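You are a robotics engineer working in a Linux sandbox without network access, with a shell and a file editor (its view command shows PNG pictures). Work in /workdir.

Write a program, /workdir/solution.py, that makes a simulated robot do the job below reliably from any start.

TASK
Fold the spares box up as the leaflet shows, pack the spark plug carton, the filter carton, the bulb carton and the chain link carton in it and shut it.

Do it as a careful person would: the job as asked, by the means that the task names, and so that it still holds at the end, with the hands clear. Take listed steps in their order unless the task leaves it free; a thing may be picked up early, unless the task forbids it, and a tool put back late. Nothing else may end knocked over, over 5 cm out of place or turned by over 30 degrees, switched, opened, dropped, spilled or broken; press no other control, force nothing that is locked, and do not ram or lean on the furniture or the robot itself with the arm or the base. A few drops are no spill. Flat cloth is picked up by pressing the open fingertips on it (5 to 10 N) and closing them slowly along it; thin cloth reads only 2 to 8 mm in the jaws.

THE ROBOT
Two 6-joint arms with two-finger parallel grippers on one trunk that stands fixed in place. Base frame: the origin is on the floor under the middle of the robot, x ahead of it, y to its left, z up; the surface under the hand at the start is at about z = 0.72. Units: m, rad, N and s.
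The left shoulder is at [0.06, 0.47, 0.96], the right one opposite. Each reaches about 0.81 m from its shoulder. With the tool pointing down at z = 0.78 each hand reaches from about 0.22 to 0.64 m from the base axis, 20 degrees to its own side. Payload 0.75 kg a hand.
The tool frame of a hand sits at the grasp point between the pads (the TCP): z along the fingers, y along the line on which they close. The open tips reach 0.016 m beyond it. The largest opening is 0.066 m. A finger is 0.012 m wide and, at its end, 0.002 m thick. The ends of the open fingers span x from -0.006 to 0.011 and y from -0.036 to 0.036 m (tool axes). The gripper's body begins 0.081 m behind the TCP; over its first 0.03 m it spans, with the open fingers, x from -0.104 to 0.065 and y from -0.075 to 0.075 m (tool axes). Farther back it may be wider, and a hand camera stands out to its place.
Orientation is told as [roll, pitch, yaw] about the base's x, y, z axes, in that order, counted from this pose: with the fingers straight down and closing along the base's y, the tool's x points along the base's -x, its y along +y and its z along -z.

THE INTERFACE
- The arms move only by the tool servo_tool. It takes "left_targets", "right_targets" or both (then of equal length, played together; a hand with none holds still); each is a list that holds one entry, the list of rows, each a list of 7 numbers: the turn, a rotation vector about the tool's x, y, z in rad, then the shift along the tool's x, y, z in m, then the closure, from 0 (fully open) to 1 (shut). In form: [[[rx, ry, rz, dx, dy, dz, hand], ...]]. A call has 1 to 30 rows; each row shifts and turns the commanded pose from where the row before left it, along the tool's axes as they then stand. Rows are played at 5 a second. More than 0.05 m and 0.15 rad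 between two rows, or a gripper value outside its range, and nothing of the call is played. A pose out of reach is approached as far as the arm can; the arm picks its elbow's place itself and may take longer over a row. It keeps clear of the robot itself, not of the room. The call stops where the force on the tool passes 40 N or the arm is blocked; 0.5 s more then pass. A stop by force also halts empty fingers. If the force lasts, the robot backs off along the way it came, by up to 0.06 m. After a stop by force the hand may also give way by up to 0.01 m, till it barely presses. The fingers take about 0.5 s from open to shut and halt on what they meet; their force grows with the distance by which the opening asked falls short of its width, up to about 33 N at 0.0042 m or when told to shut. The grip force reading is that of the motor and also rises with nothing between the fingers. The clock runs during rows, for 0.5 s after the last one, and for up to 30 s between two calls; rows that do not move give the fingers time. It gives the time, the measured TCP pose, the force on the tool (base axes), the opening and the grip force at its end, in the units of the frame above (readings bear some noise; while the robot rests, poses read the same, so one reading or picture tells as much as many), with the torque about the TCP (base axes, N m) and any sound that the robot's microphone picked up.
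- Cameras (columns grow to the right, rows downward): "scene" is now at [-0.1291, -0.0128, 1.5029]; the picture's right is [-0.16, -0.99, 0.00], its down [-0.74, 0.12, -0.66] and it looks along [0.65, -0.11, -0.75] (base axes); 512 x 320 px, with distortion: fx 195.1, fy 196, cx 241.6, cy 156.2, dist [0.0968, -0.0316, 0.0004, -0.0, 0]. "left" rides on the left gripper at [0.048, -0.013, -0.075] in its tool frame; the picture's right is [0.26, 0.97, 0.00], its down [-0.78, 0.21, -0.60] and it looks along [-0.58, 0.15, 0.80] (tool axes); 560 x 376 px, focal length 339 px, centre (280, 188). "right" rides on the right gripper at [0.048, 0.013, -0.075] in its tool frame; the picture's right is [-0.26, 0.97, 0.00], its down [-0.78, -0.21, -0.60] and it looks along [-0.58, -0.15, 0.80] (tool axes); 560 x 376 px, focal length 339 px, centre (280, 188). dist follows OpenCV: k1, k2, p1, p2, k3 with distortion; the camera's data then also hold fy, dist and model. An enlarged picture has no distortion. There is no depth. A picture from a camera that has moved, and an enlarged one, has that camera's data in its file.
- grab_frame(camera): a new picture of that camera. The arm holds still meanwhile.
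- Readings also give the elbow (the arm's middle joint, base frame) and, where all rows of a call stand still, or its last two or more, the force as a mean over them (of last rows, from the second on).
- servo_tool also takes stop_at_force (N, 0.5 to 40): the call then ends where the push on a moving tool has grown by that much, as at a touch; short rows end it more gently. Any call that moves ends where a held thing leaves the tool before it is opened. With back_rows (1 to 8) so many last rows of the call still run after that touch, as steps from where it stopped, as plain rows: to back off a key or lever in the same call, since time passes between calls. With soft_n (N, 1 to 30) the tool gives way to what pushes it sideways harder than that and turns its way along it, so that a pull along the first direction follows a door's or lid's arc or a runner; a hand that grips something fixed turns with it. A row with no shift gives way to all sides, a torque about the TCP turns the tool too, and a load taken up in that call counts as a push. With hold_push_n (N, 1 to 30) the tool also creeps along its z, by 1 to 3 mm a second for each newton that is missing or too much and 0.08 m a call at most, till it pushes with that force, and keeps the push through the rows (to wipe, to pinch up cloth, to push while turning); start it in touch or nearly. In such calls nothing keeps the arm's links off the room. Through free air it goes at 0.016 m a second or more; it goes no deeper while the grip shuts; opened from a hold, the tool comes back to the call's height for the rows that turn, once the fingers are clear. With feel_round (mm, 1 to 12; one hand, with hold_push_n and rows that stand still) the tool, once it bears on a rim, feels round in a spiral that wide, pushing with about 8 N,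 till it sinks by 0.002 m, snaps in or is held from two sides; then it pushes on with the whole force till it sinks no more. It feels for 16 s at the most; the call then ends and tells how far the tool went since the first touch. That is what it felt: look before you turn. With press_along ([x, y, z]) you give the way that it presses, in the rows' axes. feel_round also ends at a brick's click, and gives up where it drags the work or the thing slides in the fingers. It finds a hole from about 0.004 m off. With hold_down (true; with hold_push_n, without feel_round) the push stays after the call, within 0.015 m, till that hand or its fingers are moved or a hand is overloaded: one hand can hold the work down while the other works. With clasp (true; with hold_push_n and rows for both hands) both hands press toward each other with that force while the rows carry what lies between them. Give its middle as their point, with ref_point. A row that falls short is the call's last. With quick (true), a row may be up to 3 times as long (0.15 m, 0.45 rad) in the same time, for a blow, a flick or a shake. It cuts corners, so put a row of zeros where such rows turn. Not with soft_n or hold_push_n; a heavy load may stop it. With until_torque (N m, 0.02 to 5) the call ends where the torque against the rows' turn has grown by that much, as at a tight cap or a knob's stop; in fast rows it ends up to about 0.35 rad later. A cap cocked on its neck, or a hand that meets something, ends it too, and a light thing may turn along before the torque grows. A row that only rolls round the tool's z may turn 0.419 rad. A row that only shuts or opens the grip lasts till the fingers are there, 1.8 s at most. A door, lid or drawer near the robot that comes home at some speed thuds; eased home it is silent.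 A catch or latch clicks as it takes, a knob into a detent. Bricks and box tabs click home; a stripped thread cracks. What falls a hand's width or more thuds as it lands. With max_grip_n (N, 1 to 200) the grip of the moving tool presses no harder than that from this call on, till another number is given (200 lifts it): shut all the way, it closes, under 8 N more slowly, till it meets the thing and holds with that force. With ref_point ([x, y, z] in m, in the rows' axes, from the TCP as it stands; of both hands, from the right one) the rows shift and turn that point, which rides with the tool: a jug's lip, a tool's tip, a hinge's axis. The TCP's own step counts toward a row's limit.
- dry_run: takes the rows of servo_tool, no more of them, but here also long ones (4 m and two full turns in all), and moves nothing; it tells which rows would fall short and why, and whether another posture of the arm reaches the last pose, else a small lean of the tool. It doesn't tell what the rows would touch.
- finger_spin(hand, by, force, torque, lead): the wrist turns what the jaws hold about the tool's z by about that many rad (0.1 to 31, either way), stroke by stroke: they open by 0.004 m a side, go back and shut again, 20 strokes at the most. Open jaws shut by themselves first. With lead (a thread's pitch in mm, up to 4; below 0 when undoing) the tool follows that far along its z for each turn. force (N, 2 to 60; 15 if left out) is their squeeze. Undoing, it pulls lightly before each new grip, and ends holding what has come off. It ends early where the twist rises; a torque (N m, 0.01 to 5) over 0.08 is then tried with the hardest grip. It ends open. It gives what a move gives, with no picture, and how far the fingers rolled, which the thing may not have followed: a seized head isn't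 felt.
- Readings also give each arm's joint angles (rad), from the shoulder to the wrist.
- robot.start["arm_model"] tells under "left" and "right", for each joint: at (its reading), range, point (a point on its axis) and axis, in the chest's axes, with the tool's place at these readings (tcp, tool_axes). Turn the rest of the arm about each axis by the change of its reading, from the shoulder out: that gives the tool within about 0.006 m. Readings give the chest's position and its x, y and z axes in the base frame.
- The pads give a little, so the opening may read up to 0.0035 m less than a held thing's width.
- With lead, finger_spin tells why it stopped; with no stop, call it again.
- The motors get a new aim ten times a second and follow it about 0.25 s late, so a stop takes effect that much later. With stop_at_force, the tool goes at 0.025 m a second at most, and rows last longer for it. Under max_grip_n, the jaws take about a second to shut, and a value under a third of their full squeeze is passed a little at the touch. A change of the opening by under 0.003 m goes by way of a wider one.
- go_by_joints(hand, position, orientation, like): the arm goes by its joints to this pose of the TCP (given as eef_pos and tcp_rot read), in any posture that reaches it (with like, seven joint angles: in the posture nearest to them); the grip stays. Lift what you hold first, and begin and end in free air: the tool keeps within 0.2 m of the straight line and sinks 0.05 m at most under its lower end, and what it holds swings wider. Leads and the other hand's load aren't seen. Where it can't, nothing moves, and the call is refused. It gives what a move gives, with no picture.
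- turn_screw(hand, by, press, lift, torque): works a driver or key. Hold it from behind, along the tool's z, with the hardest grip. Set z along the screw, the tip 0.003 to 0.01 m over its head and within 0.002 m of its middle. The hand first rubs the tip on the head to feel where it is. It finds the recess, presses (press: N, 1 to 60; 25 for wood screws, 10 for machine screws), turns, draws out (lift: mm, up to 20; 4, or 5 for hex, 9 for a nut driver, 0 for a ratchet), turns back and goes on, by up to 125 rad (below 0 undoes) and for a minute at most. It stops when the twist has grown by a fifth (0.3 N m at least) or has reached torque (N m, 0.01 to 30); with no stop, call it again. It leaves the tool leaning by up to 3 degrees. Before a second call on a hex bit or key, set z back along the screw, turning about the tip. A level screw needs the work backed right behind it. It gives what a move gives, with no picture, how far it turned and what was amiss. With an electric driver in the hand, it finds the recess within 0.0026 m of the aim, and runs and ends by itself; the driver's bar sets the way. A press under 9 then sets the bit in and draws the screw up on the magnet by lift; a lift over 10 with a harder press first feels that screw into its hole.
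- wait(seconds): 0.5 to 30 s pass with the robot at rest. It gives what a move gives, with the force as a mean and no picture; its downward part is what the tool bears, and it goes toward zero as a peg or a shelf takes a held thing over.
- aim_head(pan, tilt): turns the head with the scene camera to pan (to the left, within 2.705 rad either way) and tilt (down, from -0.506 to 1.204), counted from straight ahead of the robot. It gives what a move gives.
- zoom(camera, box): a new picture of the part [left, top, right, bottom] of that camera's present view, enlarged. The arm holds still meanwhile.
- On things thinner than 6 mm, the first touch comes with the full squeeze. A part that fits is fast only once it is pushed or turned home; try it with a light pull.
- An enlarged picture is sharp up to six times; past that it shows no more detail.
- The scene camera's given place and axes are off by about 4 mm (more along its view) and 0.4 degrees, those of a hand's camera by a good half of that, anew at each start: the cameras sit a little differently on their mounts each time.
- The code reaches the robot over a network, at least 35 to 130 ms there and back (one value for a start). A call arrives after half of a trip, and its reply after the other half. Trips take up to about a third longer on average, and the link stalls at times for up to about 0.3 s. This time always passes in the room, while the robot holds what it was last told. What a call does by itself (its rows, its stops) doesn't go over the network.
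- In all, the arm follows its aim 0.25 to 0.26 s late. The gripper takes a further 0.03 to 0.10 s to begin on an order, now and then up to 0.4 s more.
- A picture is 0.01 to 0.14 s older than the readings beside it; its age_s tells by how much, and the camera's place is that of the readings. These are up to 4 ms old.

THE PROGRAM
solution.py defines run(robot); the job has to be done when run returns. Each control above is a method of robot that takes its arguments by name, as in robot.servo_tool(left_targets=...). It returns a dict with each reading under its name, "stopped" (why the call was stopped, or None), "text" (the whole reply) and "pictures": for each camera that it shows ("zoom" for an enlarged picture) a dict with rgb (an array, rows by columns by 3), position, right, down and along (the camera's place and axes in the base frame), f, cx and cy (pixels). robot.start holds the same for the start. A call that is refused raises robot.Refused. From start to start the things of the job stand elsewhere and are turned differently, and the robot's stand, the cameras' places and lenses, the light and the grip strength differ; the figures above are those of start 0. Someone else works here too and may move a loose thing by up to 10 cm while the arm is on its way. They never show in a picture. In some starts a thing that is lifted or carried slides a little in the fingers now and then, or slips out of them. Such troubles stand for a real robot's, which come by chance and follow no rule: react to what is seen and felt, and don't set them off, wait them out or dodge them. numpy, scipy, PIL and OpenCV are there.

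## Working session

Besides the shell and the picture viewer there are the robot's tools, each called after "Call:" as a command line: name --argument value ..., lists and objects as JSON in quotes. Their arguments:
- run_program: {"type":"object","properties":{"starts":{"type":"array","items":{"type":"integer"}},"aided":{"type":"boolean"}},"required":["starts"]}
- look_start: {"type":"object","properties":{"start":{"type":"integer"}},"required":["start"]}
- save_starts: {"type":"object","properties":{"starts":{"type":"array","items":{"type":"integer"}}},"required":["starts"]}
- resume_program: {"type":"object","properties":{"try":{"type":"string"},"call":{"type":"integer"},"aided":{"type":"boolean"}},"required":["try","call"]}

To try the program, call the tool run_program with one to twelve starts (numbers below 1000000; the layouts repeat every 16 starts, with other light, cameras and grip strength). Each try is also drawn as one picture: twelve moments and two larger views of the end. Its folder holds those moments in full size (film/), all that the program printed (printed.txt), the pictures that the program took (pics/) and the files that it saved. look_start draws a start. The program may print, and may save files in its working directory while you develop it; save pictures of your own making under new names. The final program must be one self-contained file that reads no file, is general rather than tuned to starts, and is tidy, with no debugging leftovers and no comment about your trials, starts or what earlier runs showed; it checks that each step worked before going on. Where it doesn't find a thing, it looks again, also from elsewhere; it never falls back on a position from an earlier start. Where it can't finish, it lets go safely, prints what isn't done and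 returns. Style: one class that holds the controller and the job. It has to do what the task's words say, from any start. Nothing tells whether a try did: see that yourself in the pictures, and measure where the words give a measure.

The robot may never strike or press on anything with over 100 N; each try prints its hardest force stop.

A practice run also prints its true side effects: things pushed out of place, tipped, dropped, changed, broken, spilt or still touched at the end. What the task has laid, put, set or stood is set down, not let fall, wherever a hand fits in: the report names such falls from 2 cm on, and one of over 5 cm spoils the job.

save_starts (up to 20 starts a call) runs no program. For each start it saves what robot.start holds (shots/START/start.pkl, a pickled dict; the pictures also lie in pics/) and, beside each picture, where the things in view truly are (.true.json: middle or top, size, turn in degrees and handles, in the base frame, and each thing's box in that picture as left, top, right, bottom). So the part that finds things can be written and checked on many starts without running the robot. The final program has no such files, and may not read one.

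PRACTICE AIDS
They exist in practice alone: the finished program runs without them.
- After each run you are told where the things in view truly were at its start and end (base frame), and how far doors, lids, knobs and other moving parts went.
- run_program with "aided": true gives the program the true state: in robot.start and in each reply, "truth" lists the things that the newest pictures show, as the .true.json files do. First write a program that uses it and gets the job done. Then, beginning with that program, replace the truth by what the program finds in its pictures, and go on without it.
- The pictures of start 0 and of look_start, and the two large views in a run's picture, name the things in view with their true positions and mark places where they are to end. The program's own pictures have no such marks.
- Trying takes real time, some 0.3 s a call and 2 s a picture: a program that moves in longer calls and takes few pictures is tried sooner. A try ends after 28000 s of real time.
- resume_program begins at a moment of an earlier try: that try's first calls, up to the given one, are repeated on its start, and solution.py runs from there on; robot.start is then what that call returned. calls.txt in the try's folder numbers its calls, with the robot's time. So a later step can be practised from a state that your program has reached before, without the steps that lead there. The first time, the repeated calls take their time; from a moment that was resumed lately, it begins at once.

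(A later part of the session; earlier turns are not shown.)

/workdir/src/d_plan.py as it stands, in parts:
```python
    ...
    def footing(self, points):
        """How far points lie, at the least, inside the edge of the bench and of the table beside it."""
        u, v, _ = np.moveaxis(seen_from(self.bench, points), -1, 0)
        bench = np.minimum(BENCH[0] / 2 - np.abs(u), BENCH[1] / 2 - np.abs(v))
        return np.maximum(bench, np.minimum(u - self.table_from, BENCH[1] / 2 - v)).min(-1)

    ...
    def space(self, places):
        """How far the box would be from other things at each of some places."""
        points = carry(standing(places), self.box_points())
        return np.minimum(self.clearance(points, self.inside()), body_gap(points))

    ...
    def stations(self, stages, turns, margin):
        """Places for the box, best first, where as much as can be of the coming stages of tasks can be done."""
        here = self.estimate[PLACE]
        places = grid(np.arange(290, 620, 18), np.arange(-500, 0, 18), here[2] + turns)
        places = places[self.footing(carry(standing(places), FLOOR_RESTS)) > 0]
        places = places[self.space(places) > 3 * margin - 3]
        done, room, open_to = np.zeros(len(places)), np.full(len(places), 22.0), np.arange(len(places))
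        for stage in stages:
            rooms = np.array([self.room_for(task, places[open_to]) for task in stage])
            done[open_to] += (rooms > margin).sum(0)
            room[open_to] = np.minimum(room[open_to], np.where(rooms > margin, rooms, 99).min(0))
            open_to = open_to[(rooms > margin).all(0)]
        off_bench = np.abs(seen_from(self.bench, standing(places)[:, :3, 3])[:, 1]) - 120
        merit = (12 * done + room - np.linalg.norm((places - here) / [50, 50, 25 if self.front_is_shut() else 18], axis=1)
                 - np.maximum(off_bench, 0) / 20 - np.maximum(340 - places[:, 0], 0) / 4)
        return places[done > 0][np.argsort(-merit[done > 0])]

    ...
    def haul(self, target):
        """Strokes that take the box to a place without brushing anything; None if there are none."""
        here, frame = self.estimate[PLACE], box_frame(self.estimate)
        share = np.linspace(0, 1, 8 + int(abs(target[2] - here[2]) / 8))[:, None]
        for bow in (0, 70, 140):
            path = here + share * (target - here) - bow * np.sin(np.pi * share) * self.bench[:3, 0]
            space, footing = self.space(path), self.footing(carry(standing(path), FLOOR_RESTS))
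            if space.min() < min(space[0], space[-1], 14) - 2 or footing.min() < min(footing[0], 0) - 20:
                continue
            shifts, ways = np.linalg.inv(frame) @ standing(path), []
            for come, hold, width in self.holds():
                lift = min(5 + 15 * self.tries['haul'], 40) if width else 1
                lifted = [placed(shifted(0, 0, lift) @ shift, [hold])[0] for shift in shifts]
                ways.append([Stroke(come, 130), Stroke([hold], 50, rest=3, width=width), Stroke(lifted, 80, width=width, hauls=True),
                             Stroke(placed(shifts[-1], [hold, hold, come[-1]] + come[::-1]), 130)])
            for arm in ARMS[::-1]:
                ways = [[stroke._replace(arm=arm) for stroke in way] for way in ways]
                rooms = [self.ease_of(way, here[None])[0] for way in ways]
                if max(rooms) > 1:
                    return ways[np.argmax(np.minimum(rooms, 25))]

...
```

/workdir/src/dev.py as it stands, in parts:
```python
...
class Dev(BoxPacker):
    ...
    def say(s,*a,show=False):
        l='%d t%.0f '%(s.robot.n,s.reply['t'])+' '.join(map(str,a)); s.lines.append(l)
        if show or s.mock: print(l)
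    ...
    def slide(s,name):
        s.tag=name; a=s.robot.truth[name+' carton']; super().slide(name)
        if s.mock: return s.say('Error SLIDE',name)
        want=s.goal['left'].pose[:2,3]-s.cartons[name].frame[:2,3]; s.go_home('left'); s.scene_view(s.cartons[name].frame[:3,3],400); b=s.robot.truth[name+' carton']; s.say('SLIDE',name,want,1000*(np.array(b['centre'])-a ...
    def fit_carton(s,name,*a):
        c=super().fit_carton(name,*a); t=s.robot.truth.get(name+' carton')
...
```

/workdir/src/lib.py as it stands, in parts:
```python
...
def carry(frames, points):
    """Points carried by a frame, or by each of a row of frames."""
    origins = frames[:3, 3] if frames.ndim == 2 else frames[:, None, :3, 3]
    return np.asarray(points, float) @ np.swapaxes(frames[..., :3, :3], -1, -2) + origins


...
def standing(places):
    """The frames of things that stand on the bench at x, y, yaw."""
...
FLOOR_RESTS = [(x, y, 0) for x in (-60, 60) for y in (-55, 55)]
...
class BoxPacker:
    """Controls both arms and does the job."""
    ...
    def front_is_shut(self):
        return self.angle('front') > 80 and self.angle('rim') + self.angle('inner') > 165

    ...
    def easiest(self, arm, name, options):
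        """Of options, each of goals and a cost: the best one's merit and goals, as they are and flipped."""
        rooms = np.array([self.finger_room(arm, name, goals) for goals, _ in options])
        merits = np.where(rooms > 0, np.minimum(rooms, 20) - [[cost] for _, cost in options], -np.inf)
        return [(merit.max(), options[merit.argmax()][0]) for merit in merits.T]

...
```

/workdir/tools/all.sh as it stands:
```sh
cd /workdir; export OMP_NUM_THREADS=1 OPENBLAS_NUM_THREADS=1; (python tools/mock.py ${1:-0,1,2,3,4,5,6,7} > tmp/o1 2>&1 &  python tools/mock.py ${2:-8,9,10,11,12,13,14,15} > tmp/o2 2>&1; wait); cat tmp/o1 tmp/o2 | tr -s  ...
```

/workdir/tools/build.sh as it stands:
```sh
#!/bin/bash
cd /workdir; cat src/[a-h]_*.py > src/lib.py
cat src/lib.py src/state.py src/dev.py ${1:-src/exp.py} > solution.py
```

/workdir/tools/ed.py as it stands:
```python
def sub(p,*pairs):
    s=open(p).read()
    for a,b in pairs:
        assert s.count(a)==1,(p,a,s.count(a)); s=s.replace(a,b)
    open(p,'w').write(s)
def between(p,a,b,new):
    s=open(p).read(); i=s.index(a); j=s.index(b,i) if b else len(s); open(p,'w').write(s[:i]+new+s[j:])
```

View /workdir/tmp/m.png

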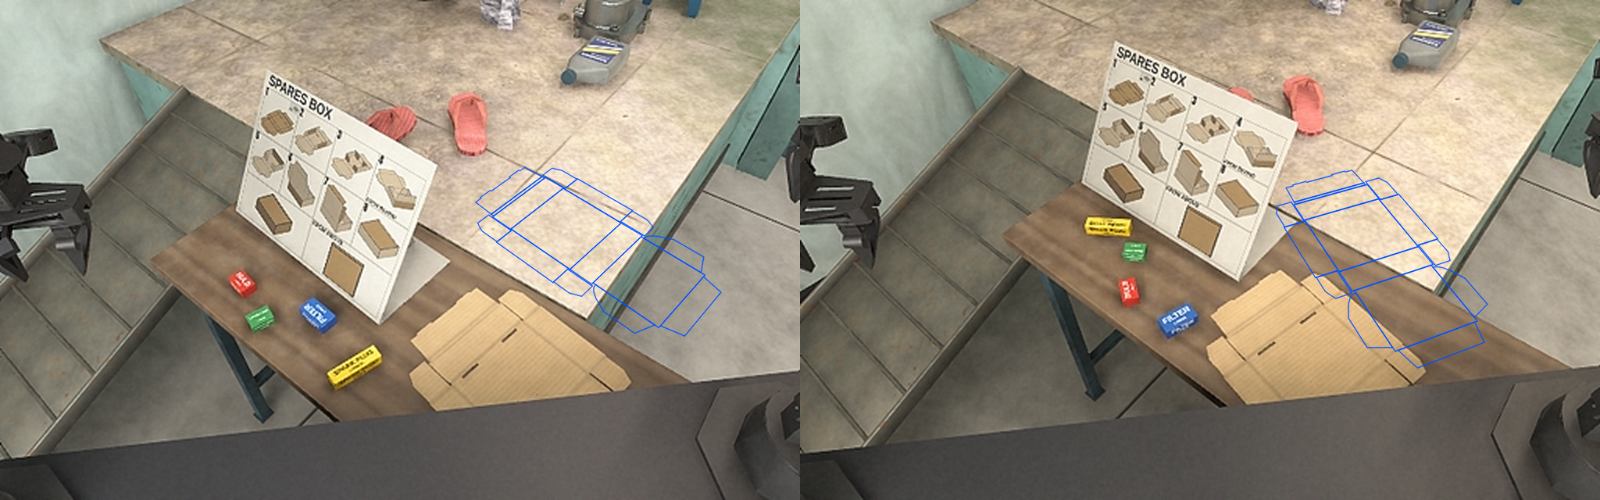

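```bash
cd /workdir && cat > tmp/e.py <<'E'
import sys; sys.path.insert(0,'tools')
from ed import *
sub('src/d_plan.py',("""            space, footing = self.space(path), self.footing(carry(standing(path), FLOOR_RESTS))
            if space.min() < min(space[0], space[-1], 14) - 2 or footing.min() < min(footing[0], 0) - 20:
""","""            space, footing = self.space(path), self.footing(carry(standing(path), np.array(FLOOR_RESTS) / 2))
            if space.min() < min(space[0], space[-1], 14) - 2 or footing.min() < min(footing[0], 0):
"""),("np.maximum(off_bench, 0) / 20","np.maximum(off_bench, 0) / (20 if self.front_is_shut() else 9)"))
sub('src/dev.py',("        s.tag=name; a=s.robot.truth[name+' carton']; super().slide(name)\n","""        s.tag=name; a=s.robot.truth[name+' carton']
        if s.slid==1 and s.SPOIL(s.robot.start)%2: s.easiest=lambda a,n,O:BoxPacker.easiest(s,a,n,[(g,abs(c-19.6)*99) for g,c in O]); s.say('top46',show=True)
        super().slide(name); s.slid=2; vars(s).pop('easiest',0)
"""))
E
python3 tmp/e.py && tools/build.sh && sh tools/all.sh 6,12,8,5 1,2,3,7; mkdir -p old/r063; cp src/*.py old/r063
```

```text
(542 -302 127) (416 -302 127) (452 -320 226) (506 -248 100) (326 -104 217) (308 -104 181)	layout 6 t 992 cpu 52
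(362 -302 122) (398 -356 104) (398 -320 23) (560 -356 104) (344 -122 185)	layout 12 t 924 cpu 55
(416 -302 111) (344 -284 3) (560 -338 102) (344 -68 183)	layout 8 t 996 cpu 53
(434 -302 113) (380 -410 -31) (542 -266 122) (344 -86 221) (398 -68 185)	layout 5 t 1035 cpu 60
(398 -302 108) (434 -284 225) (542 -284 108) (380 -212 189) (362 -68 180)	layout 1 t 935 cpu 60
(416 -302 114) (416 -248 24) (542 -302 114) (362 -68 186)	layout 2 t 966 cpu 54
(362 -230 115) (398 -266 106) (416 -248 223) (524 -284 106) (308 -86 187)	layout 3 t 985 cpu 56
(344 -284 166) (416 -302 112) (416 -248 22) (542 -302 112) (344 -68 184)	layout 7 t 971 cpu 57
```

```bash
cd /workdir; ls; wc -l src/*.py solution.py
```

```text
old
pics
runs
shots
solution.py
src
start0
tmp
tools
   436 src/a_geom.py
   142 src/b_motion.py
   351 src/c_vision.py
   256 src/common.py
   124 src/d_plan.py
   117 src/dev.py
   163 src/e_moves.py
     3 src/exp.py
   236 src/f_job.py
   171 src/g_pack.py
    62 src/kin.py
  1623 src/lib.py
     1 src/state.py
  1744 solution.py
  5429 total
```

```bash
cd /workdir; cat src/dev.py; cat src/exp.py; cat tools/build.sh; cat tools/sh.sh
```

```text
import pickle,traceback
np.set_printoptions(precision=1, suppress=True, linewidth=200)
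SN={1:'right ',-1:'left '}
TN={n:'spares box '+({'front':'front wall','rim':'wall top','inner':'inner wall','back':'back wall','lid':'lid','tuck':'lid flap'}[n] if isinstance(n,str) else SN[n[1]]+n[0].replace('wing','lid wing')) for n in HINGE}
def short(n): return n[:3] if isinstance(n,str) else ''.join(w[0] for w in n[0].split())+'+-'[n[1]<0]
class Spy:
    def __init__(s, robot): s.r=robot; s.start=robot.start; s.Refused=robot.Refused; s.truth={}; s.new={}; s.when={}; s.n=0; s.note(robot.start)
    def note(s,r):
        if r.get('pictures'): s.new={t['name']:t for t in r.get('truth',[])}; s.truth.update(s.new); s.when.update(dict.fromkeys(s.new,s.n))
    def __getattr__(s,k):
        def f(**a):
            r=getattr(s.r,k)(**a); s.n+=1; s.note(r); return r
        return f
class Dev(BoxPacker):
    SPOIL=staticmethod(lambda r:int(r['left_eef_pos'][0]*1e4)%4); slid=0; MAXFAIL=7; pries=0; TRUE=False; PEEK=('shut the lid',); loud=False
    def __init__(s, robot):
        s.calls=[]; s.views=[]; s.looks=[]; s.marks={}; s.tag=''; s.mock=type(robot).__name__=='Mock'; s.lines=[]; s.ws=[]; s.fails=[]
        super().__init__(Spy(robot))
    def say(s,*a,show=False):
        l='%d t%.0f '%(s.robot.n,s.reply['t'])+' '.join(map(str,a)); s.lines.append(l)
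        if show or s.mock: print(l)
    def servo(s,arm,rows):
        super().servo(arm,rows); r=s.reply
        s.calls.append(dict(tag=s.tag,n=s.robot.n,arms=[arm],r={k:v for k,v in r.items() if k not in('pictures','truth')},sent=dict(s.sent),aim=dict(s.aim),trend=dict(s.trend),goal={k:tuple(g) for k,g in s.goal.items()}))
        snd=[l for l in r['text'].split('\n') if 'heard' in l]
        if snd: s.say('   SOUND',snd,show='click' not in snd[0])
        if r['stopped']: s.say('   STOP',r['stopped'][11:60])
    def go(s,arm,*g,**k):
        n=s.robot.n; ok=super().go(arm,*g,**k)
        if n==s.robot.n: s.say('UNREACHABLE Error',s.tag,arm,g[-1].pose[:3,3],k,show=True)
        if k.get('rest',0)>=3 or k.get('speed')==60: s.ws.append(round(s.opening(arm),1))
        if s.loud and not s.mock: s.show(arm)
        if s.tag in s.PEEK and k.get('speed')!=240 and not s.mock:
            s.scene_view(carry(box_frame(s.estimate),[0,0,50]),380); t=s.true(s.robot.n); s.say('   peek',seen_from(box_frame(s.estimate),np.r_[t[:2],0])[:2],s.angles(np.where(abs(t-s.estimate[:17])>2.5,t,0)))
        return ok
    def show(s,a):
        B=box_frame(s.estimate)[:3,:3]; g=s.goal[a]; T=s.tip(a)
        s.say('   ',a[0],'err',B.T@(T-g.pose)[:3,3],'rot',np.degrees(B.T@g.pose[:3,:3]@step_between(g.pose,T)[0]),'F',B.T@s.reply[a+'_ft_force'],'w %.1f g %.0f'%(s.opening(a),s.reply[a+'_gripper_force']))
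    def view(s,camera,picture):
        v=super().view(camera,picture)
        s.views.append(dict(tag=s.tag,n=s.robot.n,view=tuple(v._replace(rgb=v.rgb.astype('uint8'))),truth=s.robot.new,est=s.estimate.copy(),w={a:s.opening(a) for a in ARMS})); return v
    def true(s,since):
        e=np.full(17,np.nan); T={k:t for k,t in s.robot.truth.items() if s.robot.when[k]>=since}; b=T.get('spares box')
        if b: e[:3]=np.r_[1000*np.array(b['centre'][:2]),b['yaw']]+getattr(s,'t0',0); e[2]=(e[2]-s.estimate[2]+180)%360-180+s.estimate[2]
        for n,i in HINGE.items(): e[i]=T.get(TN[n],{'now':np.nan})['now']
        return e
    def angles(s,e): return ' '.join('%s%.0f'%(short(n),e[i]) for n,i in HINGE.items() if abs(e[i])>.5)
    def match_blank(s,*a):
        r=super().match_blank(*a)
        if a[2]>100: s.say('blank %.2f'%r[0],r[1])
        return r
    def calibrate(s,V):
        if s.mock: return True
        ok=super().calibrate(V); s.t0=0; s.t0=np.nan_to_num(s.estimate[:3]-s.true(0)[:3])
        s.say('cal',ok,s.t0,'%.2f %.2f'%(np.percentile(s.misfits,75),max(s.misfits)),show=True); return ok
    def pack(s):
        s.say('folded, clicks',s.clicks,show=True); s.tag='pack'; super().pack()
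    def measure(s,views,other,hinges):
        if s.mock: s.say(s.tag,s.estimate[:3]); return 999
        prior=s.estimate.copy(); t=s.true(s.robot.n-len(views)+1); q=super().measure(views,other,hinges)
        s.looks.append(dict(tag=s.tag,n=s.robot.n,views=list(range(len(s.views)-len(views),len(s.views))),prior=prior,other=other,true=t,hinges=list(hinges),got=s.estimate.copy()))
        d=np.nan_to_num(s.estimate[:17]-t); d[5]+=d[4]; d[4]=0; e=np.where(np.isnan(t),s.estimate[:17],t); gross=abs(d[:3]).max()>7 or abs(d[3:]).max()>20 and e[7]<80
        s.say(s.tag,s.ws,e[:3].round(),'moved',(e-prior[:17])[:3].round(),s.angles(np.where(abs(e-getattr(s,'last',e*0)[:17])>2.5,e,0)),'| q%.0f'%q,d[:3].round(),s.angles(np.where(abs(d)>5,d,0)),show=gross); s.ws=[]; s.last=e
        if s.TRUE and gross: s.estimate[:17]=e
        s.mark(); return q
    def box_stays(s):
        ok=super().box_stays()
        if not ok: s.say('BOX MOVED',s.true(s.robot.n)[:3]-s.estimate[:3],show=True)
        return ok
    def attempt(s,stages):
        s.tag=stages[0][0].name
        if max(s.tries.values(),default=0)>13: raise Trouble('dev loop')
        return super().attempt(stages)
    def make_room(s,stages):
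        s.tag='move'; return super().make_room(stages)
    def perform(s,strokes):
        if s.tag=='shut the lid' and s.pries<1 and s.SPOIL(s.robot.start):
            s.pries+=1; k=strokes[:-4]; s.say('TEST SPOILED SHUT',show=True)
            super().perform(k+[strokes[-4]._replace(hold=10),strokes[-4]._replace(goals=strokes[-4].retreat),strokes[-2]]); return False
        ok=super().perform(strokes)
        if not ok:
            s.say('FAILED',s.tag,s.ws,show=s.tag!='raise a side'); s.fails.append(s.tag)
            if s.fails.count(s.tag)>=s.MAXFAIL: s.look(); raise Trouble('dev stop')
        return ok
    def fetch(s,arm,name):
        s.tag=name; s.mark(); s.fails.append(name)
        if s.fails.count(name)>s.MAXFAIL: raise Trouble('dev stop')
        if not s.slid and not s.mock: s.slid=1; return s.slide(name)
        return super().fetch(arm,name)
    def slide(s,name):
        s.tag=name; a=s.robot.truth[name+' carton']
        if s.slid==1 and s.SPOIL(s.robot.start)%2: s.easiest=lambda a,n,O:BoxPacker.easiest(s,a,n,[(g,abs(c-19.6)*99) for g,c in O]); s.say('top46',show=True)
        super().slide(name); s.slid=2; vars(s).pop('easiest',0)
        if s.mock: return s.say('Error SLIDE',name)
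        want=s.goal['left'].pose[:2,3]-s.cartons[name].frame[:2,3]; s.go_home('left'); s.scene_view(s.cartons[name].frame[:3,3],400); b=s.robot.truth[name+' carton']; s.say('SLIDE',name,want,1000*(np.array(b['centre'])-a['centre']),b['yaw']-a['yaw'],show=True)
    def fit_carton(s,name,*a):
        c=super().fit_carton(name,*a); t=s.robot.truth.get(name+' carton')
        if c and t and s.robot.when[name+' carton']>=s.robot.n-2:
            e=carry(c.frame,[0,0,c.size[2]/2])-1000*np.array(t['centre'])-np.r_[s.t0[:2],0]; y=(bearing(c.frame[:,0])-t['yaw']+90)%180-90
            if abs(e).max()>9 or abs(y)>12 or name==s.tag: s.say('   ',name,'err',e,'%.0f'%y,c.size,'in box',seen_from(box_frame(s.estimate),c.frame[:3,3]))
        return c
    def mark(s):
        d={k:v for k,v in vars(s).items() if k not in('robot','reply','calls','views','marks','looks','lines','mock','fails','PEEK','loud','MAXFAIL','TRUE')}; d['goal']={k:tuple(g) for k,g in s.goal.items()}; d['cartons']={k:tuple(g) for k,g in s.cartons.items()}
        d['scene']=dict(s.scene,rgb=np.zeros((320,512,0))); s.marks[s.robot.n]=pickle.dumps((d,s.robot.truth,s.robot.when,s.robot.n,{k:v for k,v in s.reply.items() if k not in('pictures','truth')}))
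    def restore(s,b):
        d,s.robot.truth,s.robot.when,s.robot.n,s.reply=pickle.loads(b); d['goal']={k:Goal(*g) for k,g in d['goal'].items()}; d['cartons']={k:Carton(*g) for k,g in d['cartons'].items()}; [d.pop(k,0) for k in ('PEEK','loud')]; vars(s).update(d)
    def save(s):
        pickle.dump(dict(marks=s.marks,calls=s.calls,views=s.views,looks=s.looks,est=s.estimate),open('log.pkl','wb')); open('log.txt','w').write('\n'.join(s.lines)+'\n')
def run(robot):
    x=Dev(robot)
    if STATE: x.restore(__import__('base64').b64decode(STATE))
    try: experiment(x)
    except Trouble as e: x.say('Trouble',e,show=True)
    except Exception: x.say(traceback.format_exc()[-700:],show=True)
    finally: x.save()
def experiment(x):
    if STATE: x.survey=int
    x.run()
#!/bin/bash
cd /workdir; cat src/[a-h]_*.py > src/lib.py
cat src/lib.py src/state.py src/dev.py ${1:-src/exp.py} > solution.py
#!/bin/bash
# sh.sh RUN starts... : one line per shut attempt (box y, back, lid, tuck at each peek)
r=$1; shift
for s in $@; do echo -n "$s: "; grep -E "peek|shut the lid|press the lid|SPOIL" runs/${r}_start$s/log.txt | sed -E 's/^[0-9]+ t[0-9]+ +//; s/peek \[ *[-0-9.]+ +([-0-9]+)[^]]*\]/\1/; s/(rim|inn|be[+-]|w[+-]|s[+-]|fe[+-])-?[0-9]+ ?//g; s/shut the lid \[[^]]*\].*moved \[[^]]*\]/=>/; s/\| q.*/@/; s/bac/b/g; s/lid([0-9])/l\1/g; s/tuc/t/g; s/ +/ /g; s/ $//' | tr '\n' '|' | tr '@' '\n'; echo; done
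```

Call:
run_program --starts '[64,65,66,67,68,69,70,71,72,73,74,75]' --aided true

```text
start 64: the program ran to its end; ended at 1583 s after 544 calls; force stops 1, the hardest at 40 N; side effects: none; picture: runs/063_start64/film.png
truly, at the start (base frame, m): spares box middle [0.462, -0.184, 0.721], turned 158.0 degrees; spark plug carton middle [0.457, 0.035, 0.731], turned -154.0 degrees; spares box inside top [0.461, -0.186, 0.723], turned 158.0 degrees; filter carton middle [0.521, 0.143, 0.731], turned 33.0 degrees; bulb carton middle [0.68, 0.291, 0.73], turned -55.0 degrees; chain link carton middle [0.606, 0.201, 0.729], turned 35.0 degrees; spares box right side middle [0.359, -0.143, 0.721], turned to 0.0 degrees (shut 90.0, open 0.0); spares box right front ear middle [0.396, -0.053, 0.721], turned to -0.0 degrees (shut 90.0, open 0.0); spares box right back ear middle [0.324, -0.232, 0.721], turned to 0.0 degrees (shut 90.0, open 0.0); spares box front wall middle [0.498, -0.096, 0.721], turned to -0.0 degrees (shut 90.0, open 0.0); spares box wall top middle [0.508, -0.07, 0.721], turned to -0.0 degrees (shut 90.0, open 0.0); spares box inner wall middle [0.518, -0.045, 0.721], turned to -0.0 degrees (shut 90.0, open 0.0); spares box back wall middle [0.426, -0.273, 0.721], turned to -0.0 degrees (shut 90.0, open 0.0); spares box right lid wing middle [0.299, -0.323, 0.721], turned to 0.0 degrees (shut 90.0, open 0.0); spares box lid middle [0.393, -0.357, 0.721], turned to -0.0 degrees (shut 90.0, open 0.0); spares box left side middle [0.565, -0.226, 0.721], turned to 0.0 degrees (shut 90.0, open 0.0)
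truly, at the end (base frame, m): spares box middle [0.512, 0.001, 0.758], turned 165.0 degrees; spark plug carton middle [0.437, -0.003, 0.738], turned 75.0 degrees; spares box inside top [0.511, 0.0, 0.759], turned 165.0 degrees; filter carton middle [0.503, -0.017, 0.77], turned -93.0 degrees; bulb carton middle [0.475, -0.036, 0.758], turned -90.0 degrees; chain link carton middle [0.471, 0.005, 0.75], turned -11.0 degrees; spares box wall top middle [0.51, 0.072, 0.802], turned to 82.5 degrees (shut 90.0, open 0.0); spares box front wall middle [0.521, 0.073, 0.78], turned to 89.4 degrees (shut 90.0, open 0.0)
truly, parts that move: spares box right side turns from 90 (shut) to 0 (open) degrees: 0 at the start, -0.1 to 136.3 on the way, 88.9 at the end; spares box right front ear turns from 90 (shut) to 0 (open) degrees: -0 at the start, -1.1 to 148.9 on the way, 89.6 at the end; spares box right back ear turns from 90 (shut) to 0 (open) degrees: 0 at the start, -3.7 to 149.1 on the way, 87.3 at the end; spares box front wall turns from 90 (shut) to 0 (open) degrees: -0 at the start, -0 to 95.8 on the way, 89.4 at the end; spares box wall top turns from 90 (shut) to 0 (open) degrees: -0 at the start, -0 to 87.3 on the way, 82.5 at the end; spares box inner wall turns from 90 (shut) to 0 (open) degrees: -0 at the start, -0 to 110.5 on the way, 96.6 at the end; spares box back wall turns from 90 (shut) to 0 (open) degrees: -0 at the start, -1.3 to 90.7 on the way, 47.7 at the end; spares box right lid wing turns from 90 (shut) to 0 (open) degrees: 0 at the start, 0 to 163.6 on the way, 79.6 at the end
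36 t79 cal True [2.6 0.6 0.3] 0.32 0.48
325 t1003 folded, clicks 2
338 t1049 SLIDE spark plug [-4. -2.] [33. 23.  0.] 0.0
423 t1259 TEST SPOILED SHUT
478 t1375 FAILED shut the lid [64.2, 53.4, 32.4]
525 t1496 FAILED shut the lid [64.4, 49.8]
532 t1512 shut the lid [64.4, 49.8] [515.   2. 165.] moved [133.  69. -18.] bac48 | q141 [-25.   2.   2.] bac9 lid-8 tuc32
535 t1529 shut the lid [] [515.   2. 165.] moved [25. -2. -2.] inn97 be-83 | q286 [12.  7.  5.] tuc30 be+-72 w+-43 w-19
538 t1546 shut the lid [] [515.   2. 165.] moved [-12.  -7.  -5.] inn100 be-86 | q174 [-25.   1.  -0.] bac43 lid6 be+-9 be--14 w--38
541 t1561 shut the lid [] [515.   2. 165.] moved [25. -1.  0.]  | q199 [-3. 20.  7.] bac-19 lid12 tuc44 be+-76 w+-76 be--77 w-16
Not done: shutting the box (the box is not to be seen well).

start 65: the program ran to its end; ended at 1128 s after 351 calls; force stops 0; side effects: none; picture: runs/063_start65/film.png
truly, at the start (base frame, m): spares box middle [0.324, -0.259, 0.721], turned 108.0 degrees; spark plug carton middle [0.342, -0.025, 0.731], turned 132.0 degrees; spares box inside top [0.322, -0.259, 0.723], turned 108.0 degrees; filter carton middle [0.444, 0.063, 0.731], turned 170.0 degrees; bulb carton middle [0.539, 0.118, 0.73], turned -125.0 degrees; chain link carton middle [0.615, 0.246, 0.729], turned -96.0 degrees; spares box front wall middle [0.415, -0.23, 0.721], turned to -0.0 degrees (shut 90.0, open 0.0); spares box right front ear middle [0.384, -0.124, 0.721], turned to -0.0 degrees (shut 90.0, open 0.0); spares box wall top middle [0.442, -0.222, 0.721], turned to -0.0 degrees (shut 90.0, open 0.0); spares box right side middle [0.291, -0.153, 0.721], turned to 0.0 degrees (shut 90.0, open 0.0); spares box inner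 wall middle [0.467, -0.214, 0.721], turned to 0.0 degrees (shut 90.0, open 0.0); spares box back wall middle [0.233, -0.288, 0.721], turned to -0.0 degrees (shut 90.0, open 0.0); spares box left front ear middle [0.45, -0.335, 0.721], turned to -0.0 degrees (shut 90.0, open 0.0); spares box left side middle [0.357, -0.364, 0.721], turned to 0.0 degrees (shut 90.0, open 0.0); spares box left back ear middle [0.267, -0.393, 0.721], turned to 0.0 degrees (shut 90.0, open 0.0); box leaflet middle [0.695, 0.03, 0.853], turned -131.0 degrees
truly, at the end (base frame, m): spares box middle [0.394, 0.01, 0.799], turned -159.0 degrees; spares box inside top [0.396, 0.009, 0.8], turned -159.0 degrees; bulb carton middle [0.539, 0.118, 0.73], turned -125.0 degrees; chain link carton middle [0.461, 0.032, 0.756], turned -41.0 degrees; spares box right front ear middle [0.369, 0.072, 0.863], turned to 89.6 degrees (shut 90.0, open 0.0); spares box front wall middle [0.392, 0.085, 0.812], turned to 89.5 degrees (shut 90.0, open 0.0); spares box inner wall middle [0.396, 0.079, 0.813], turned to 100.6 degrees (shut 90.0, open 0.0); spares box right side middle [0.377, 0.003, 0.887], turned to 89.6 degrees (shut 90.0, open 0.0)
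truly, parts that move: spares box front wall turns from 90 (shut) to 0 (open) degrees: -0 at the start, -0 to 92.5 on the way, 89.5 at the end; spares box right front ear turns from 90 (shut) to 0 (open) degrees: -0 at the start, -1.9 to 140.8 on the way, 89.6 at the end; spares box wall top turns from 90 (shut) to 0 (open) degrees: -0 at the start, -0 to 84.8 on the way, 78.3 at the end; spares box right side turns from 90 (shut) to 0 (open) degrees: 0 at the start, 0 to 137.6 on the way, 89.6 at the end; spares box inner wall turns from 90 (shut) to 0 (open) degrees: 0 at the start, 0 to 110.8 on the way, 100.6 at the end; spares box back wall turns from 90 (shut) to 0 (open) degrees: -0 at the start, -1.2 to 86.2 on the way, 37.7 at the end; spares box left front ear turns from 90 (shut) to 0 (open) degrees: -0 at the start, -1.5 to 143.4 on the way, 89.9 at the end; spares box left side turns from 90 (shut) to 0 (open) degrees: 0 at the start, 0 to 137 on the way, 88.5 at the end
36 t75 cal True [7.6 2.  0.2] 0.28 0.53
256 t847 folded, clicks 2
267 t883 SLIDE spark plug [-17.7 423.5] [ 29. -37.   0.] 1.0
334 t1062 SLIDE spark plug [57.2 42.1] [59. 45.  0.] -12.0
339 t1070 spark plug [] [402.  12. 561.] moved [ 51.  64. -16.]  | q62 [64. 28. 30.] be+-11 w+-7 w--13
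342 t1079 spark plug [] [402.  12. 561.] moved [-64. -28. -30.] tuc69 w-90 | q85 [187. 146.  42.] be+-77 w+-36
345 t1095 spark plug [] [402.  12. 561.] moved [-187. -146.  -42.] tuc57 be+7 w-97 | q146 [81. 33. 28.] be--5
348 t1111 spark plug [] [402.  12. 561.] moved [-81. -33. -28.] tuc61 be+85 | q127 [151. 115.  29.] bac6 tuc12 w+-97 w--24
Not done: packing the cartons, shutting the box (the box is not to be seen well).

start 66: the program ran to its end; ended at 1753 s after 583 calls; force stops 1, the hardest at 42 N; side effects: none; picture: runs/063_start66/film.png
truly, at the start (base frame, m): spares box middle [0.372, -0.27, 0.721], turned 114.0 degrees; spark plug carton middle [0.615, 0.132, 0.731], turned -135.0 degrees; spares box inside top [0.371, -0.271, 0.723], turned 114.0 degrees; filter carton middle [0.5, 0.016, 0.731], turned 162.0 degrees; bulb carton middle [0.543, 0.187, 0.73], turned 108.0 degrees; chain link carton middle [0.42, 0.072, 0.729], turned 44.0 degrees; spares box right side middle [0.327, -0.169, 0.721], turned to 0.0 degrees (shut 90.0, open 0.0); spares box right back ear middle [0.24, -0.208, 0.721], turned to 0.0 degrees (shut 90.0, open 0.0); spares box right front ear middle [0.416, -0.13, 0.721], turned to -0.0 degrees (shut 90.0, open 0.0); spares box back wall middle [0.284, -0.309, 0.721], turned to -0.0 degrees (shut 90.0, open 0.0); spares box front wall middle [0.46, -0.232, 0.721], turned to -0.0 degrees (shut 90.0, open 0.0); spares box wall top middle [0.485, -0.221, 0.721], turned to -0.0 degrees (shut 90.0, open 0.0); spares box inner wall middle [0.509, -0.21, 0.721], turned to -0.0 degrees (shut 90.0, open 0.0); spares box lid middle [0.202, -0.346, 0.721], turned to -0.0 degrees (shut 90.0, open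 0.0); spares box left side middle [0.417, -0.372, 0.721], turned to 0.0 degrees (shut 90.0, open 0.0); spares box left back ear middle [0.33, -0.41, 0.721], turned to 0.0 degrees (shut 90.0, open 0.0)
truly, at the end (base frame, m): spares box middle [0.47, 0.058, 0.721], turned 167.0 degrees; spark plug carton middle [0.394, 0.051, 0.734], turned 77.0 degrees; spares box inside top [0.47, 0.057, 0.723], turned 167.0 degrees; filter carton middle [0.471, 0.019, 0.734], turned 85.0 degrees; bulb carton middle [0.439, 0.017, 0.733], turned 88.0 degrees; chain link carton middle [0.427, 0.062, 0.732], turned -94.0 degrees; spares box wall top middle [0.485, 0.125, 0.77], turned to 81.2 degrees (shut 90.0, open 0.0); spares box front wall middle [0.486, 0.128, 0.746], turned to 89.5 degrees (shut 90.0, open 0.0); spares box inner wall middle [0.484, 0.121, 0.747], turned to 97.9 degrees (shut 90.0, open 0.0); spares box right side middle [0.385, 0.077, 0.746], turned to 88.9 degrees (shut 90.0, open 0.0)
truly, parts that move: spares box right side turns from 90 (shut) to 0 (open) degrees: 0 at the start, 0 to 137.7 on the way, 88.9 at the end; spares box right back ear turns from 90 (shut) to 0 (open) degrees: 0 at the start, -4 to 139.2 on the way, 85.6 at the end; spares box right front ear turns from 90 (shut) to 0 (open) degrees: -0 at the start, -1.9 to 145.2 on the way, 89.6 at the end; spares box back wall turns from 90 (shut) to 0 (open) degrees: -0 at the start, -1.3 to 90.6 on the way, 46.4 at the end; spares box front wall turns from 90 (shut) to 0 (open) degrees: -0 at the start, -0 to 93.7 on the way, 89.5 at the end; spares box wall top turns from 90 (shut) to 0 (open) degrees: -0 at the start, -0 to 96.2 on the way, 81.2 at the end; spares box inner wall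 turns from 90 (shut) to 0 (open) degrees: -0 at the start, -0 to 110.7 on the way, 97.9 at the end; spares box lid turns from 90 (shut) to 0 (open) degrees: -0 at the start, -1.1 to 78.1 on the way, 42 at the end
36 t74 cal True [-8.7 -1.2 -0.3] 0.44 0.88
237 t773 FAILED fold up the tuck [6.8, 0.0]
252 t821 fold up the tuck [] [346. -12. 180.] moved [-6. -2.  4.]  | q477 [ 7.  3. -4.] tuc-8 be+-77 w+-33
261 t855 move [1.9] [339. -62. 185.] moved [-5.  6.  0.] lid3 tuc3 w+62 | q724 [ 1.  0. -0.] be+-80
269 t887 FAILED fold in a wing []
273 t890 fold in a wing [] [341. -60. 185.] moved [1. 2. 0.] tuc6 w+101 | q579 [2. 0. 0.] be+-79
283 t931 fold up the tuck [3.8, 3.4] [343. -58. 184.] moved [ 0.  2. -1.] tuc65 | q852 [ 1. -0.  0.] be+-78
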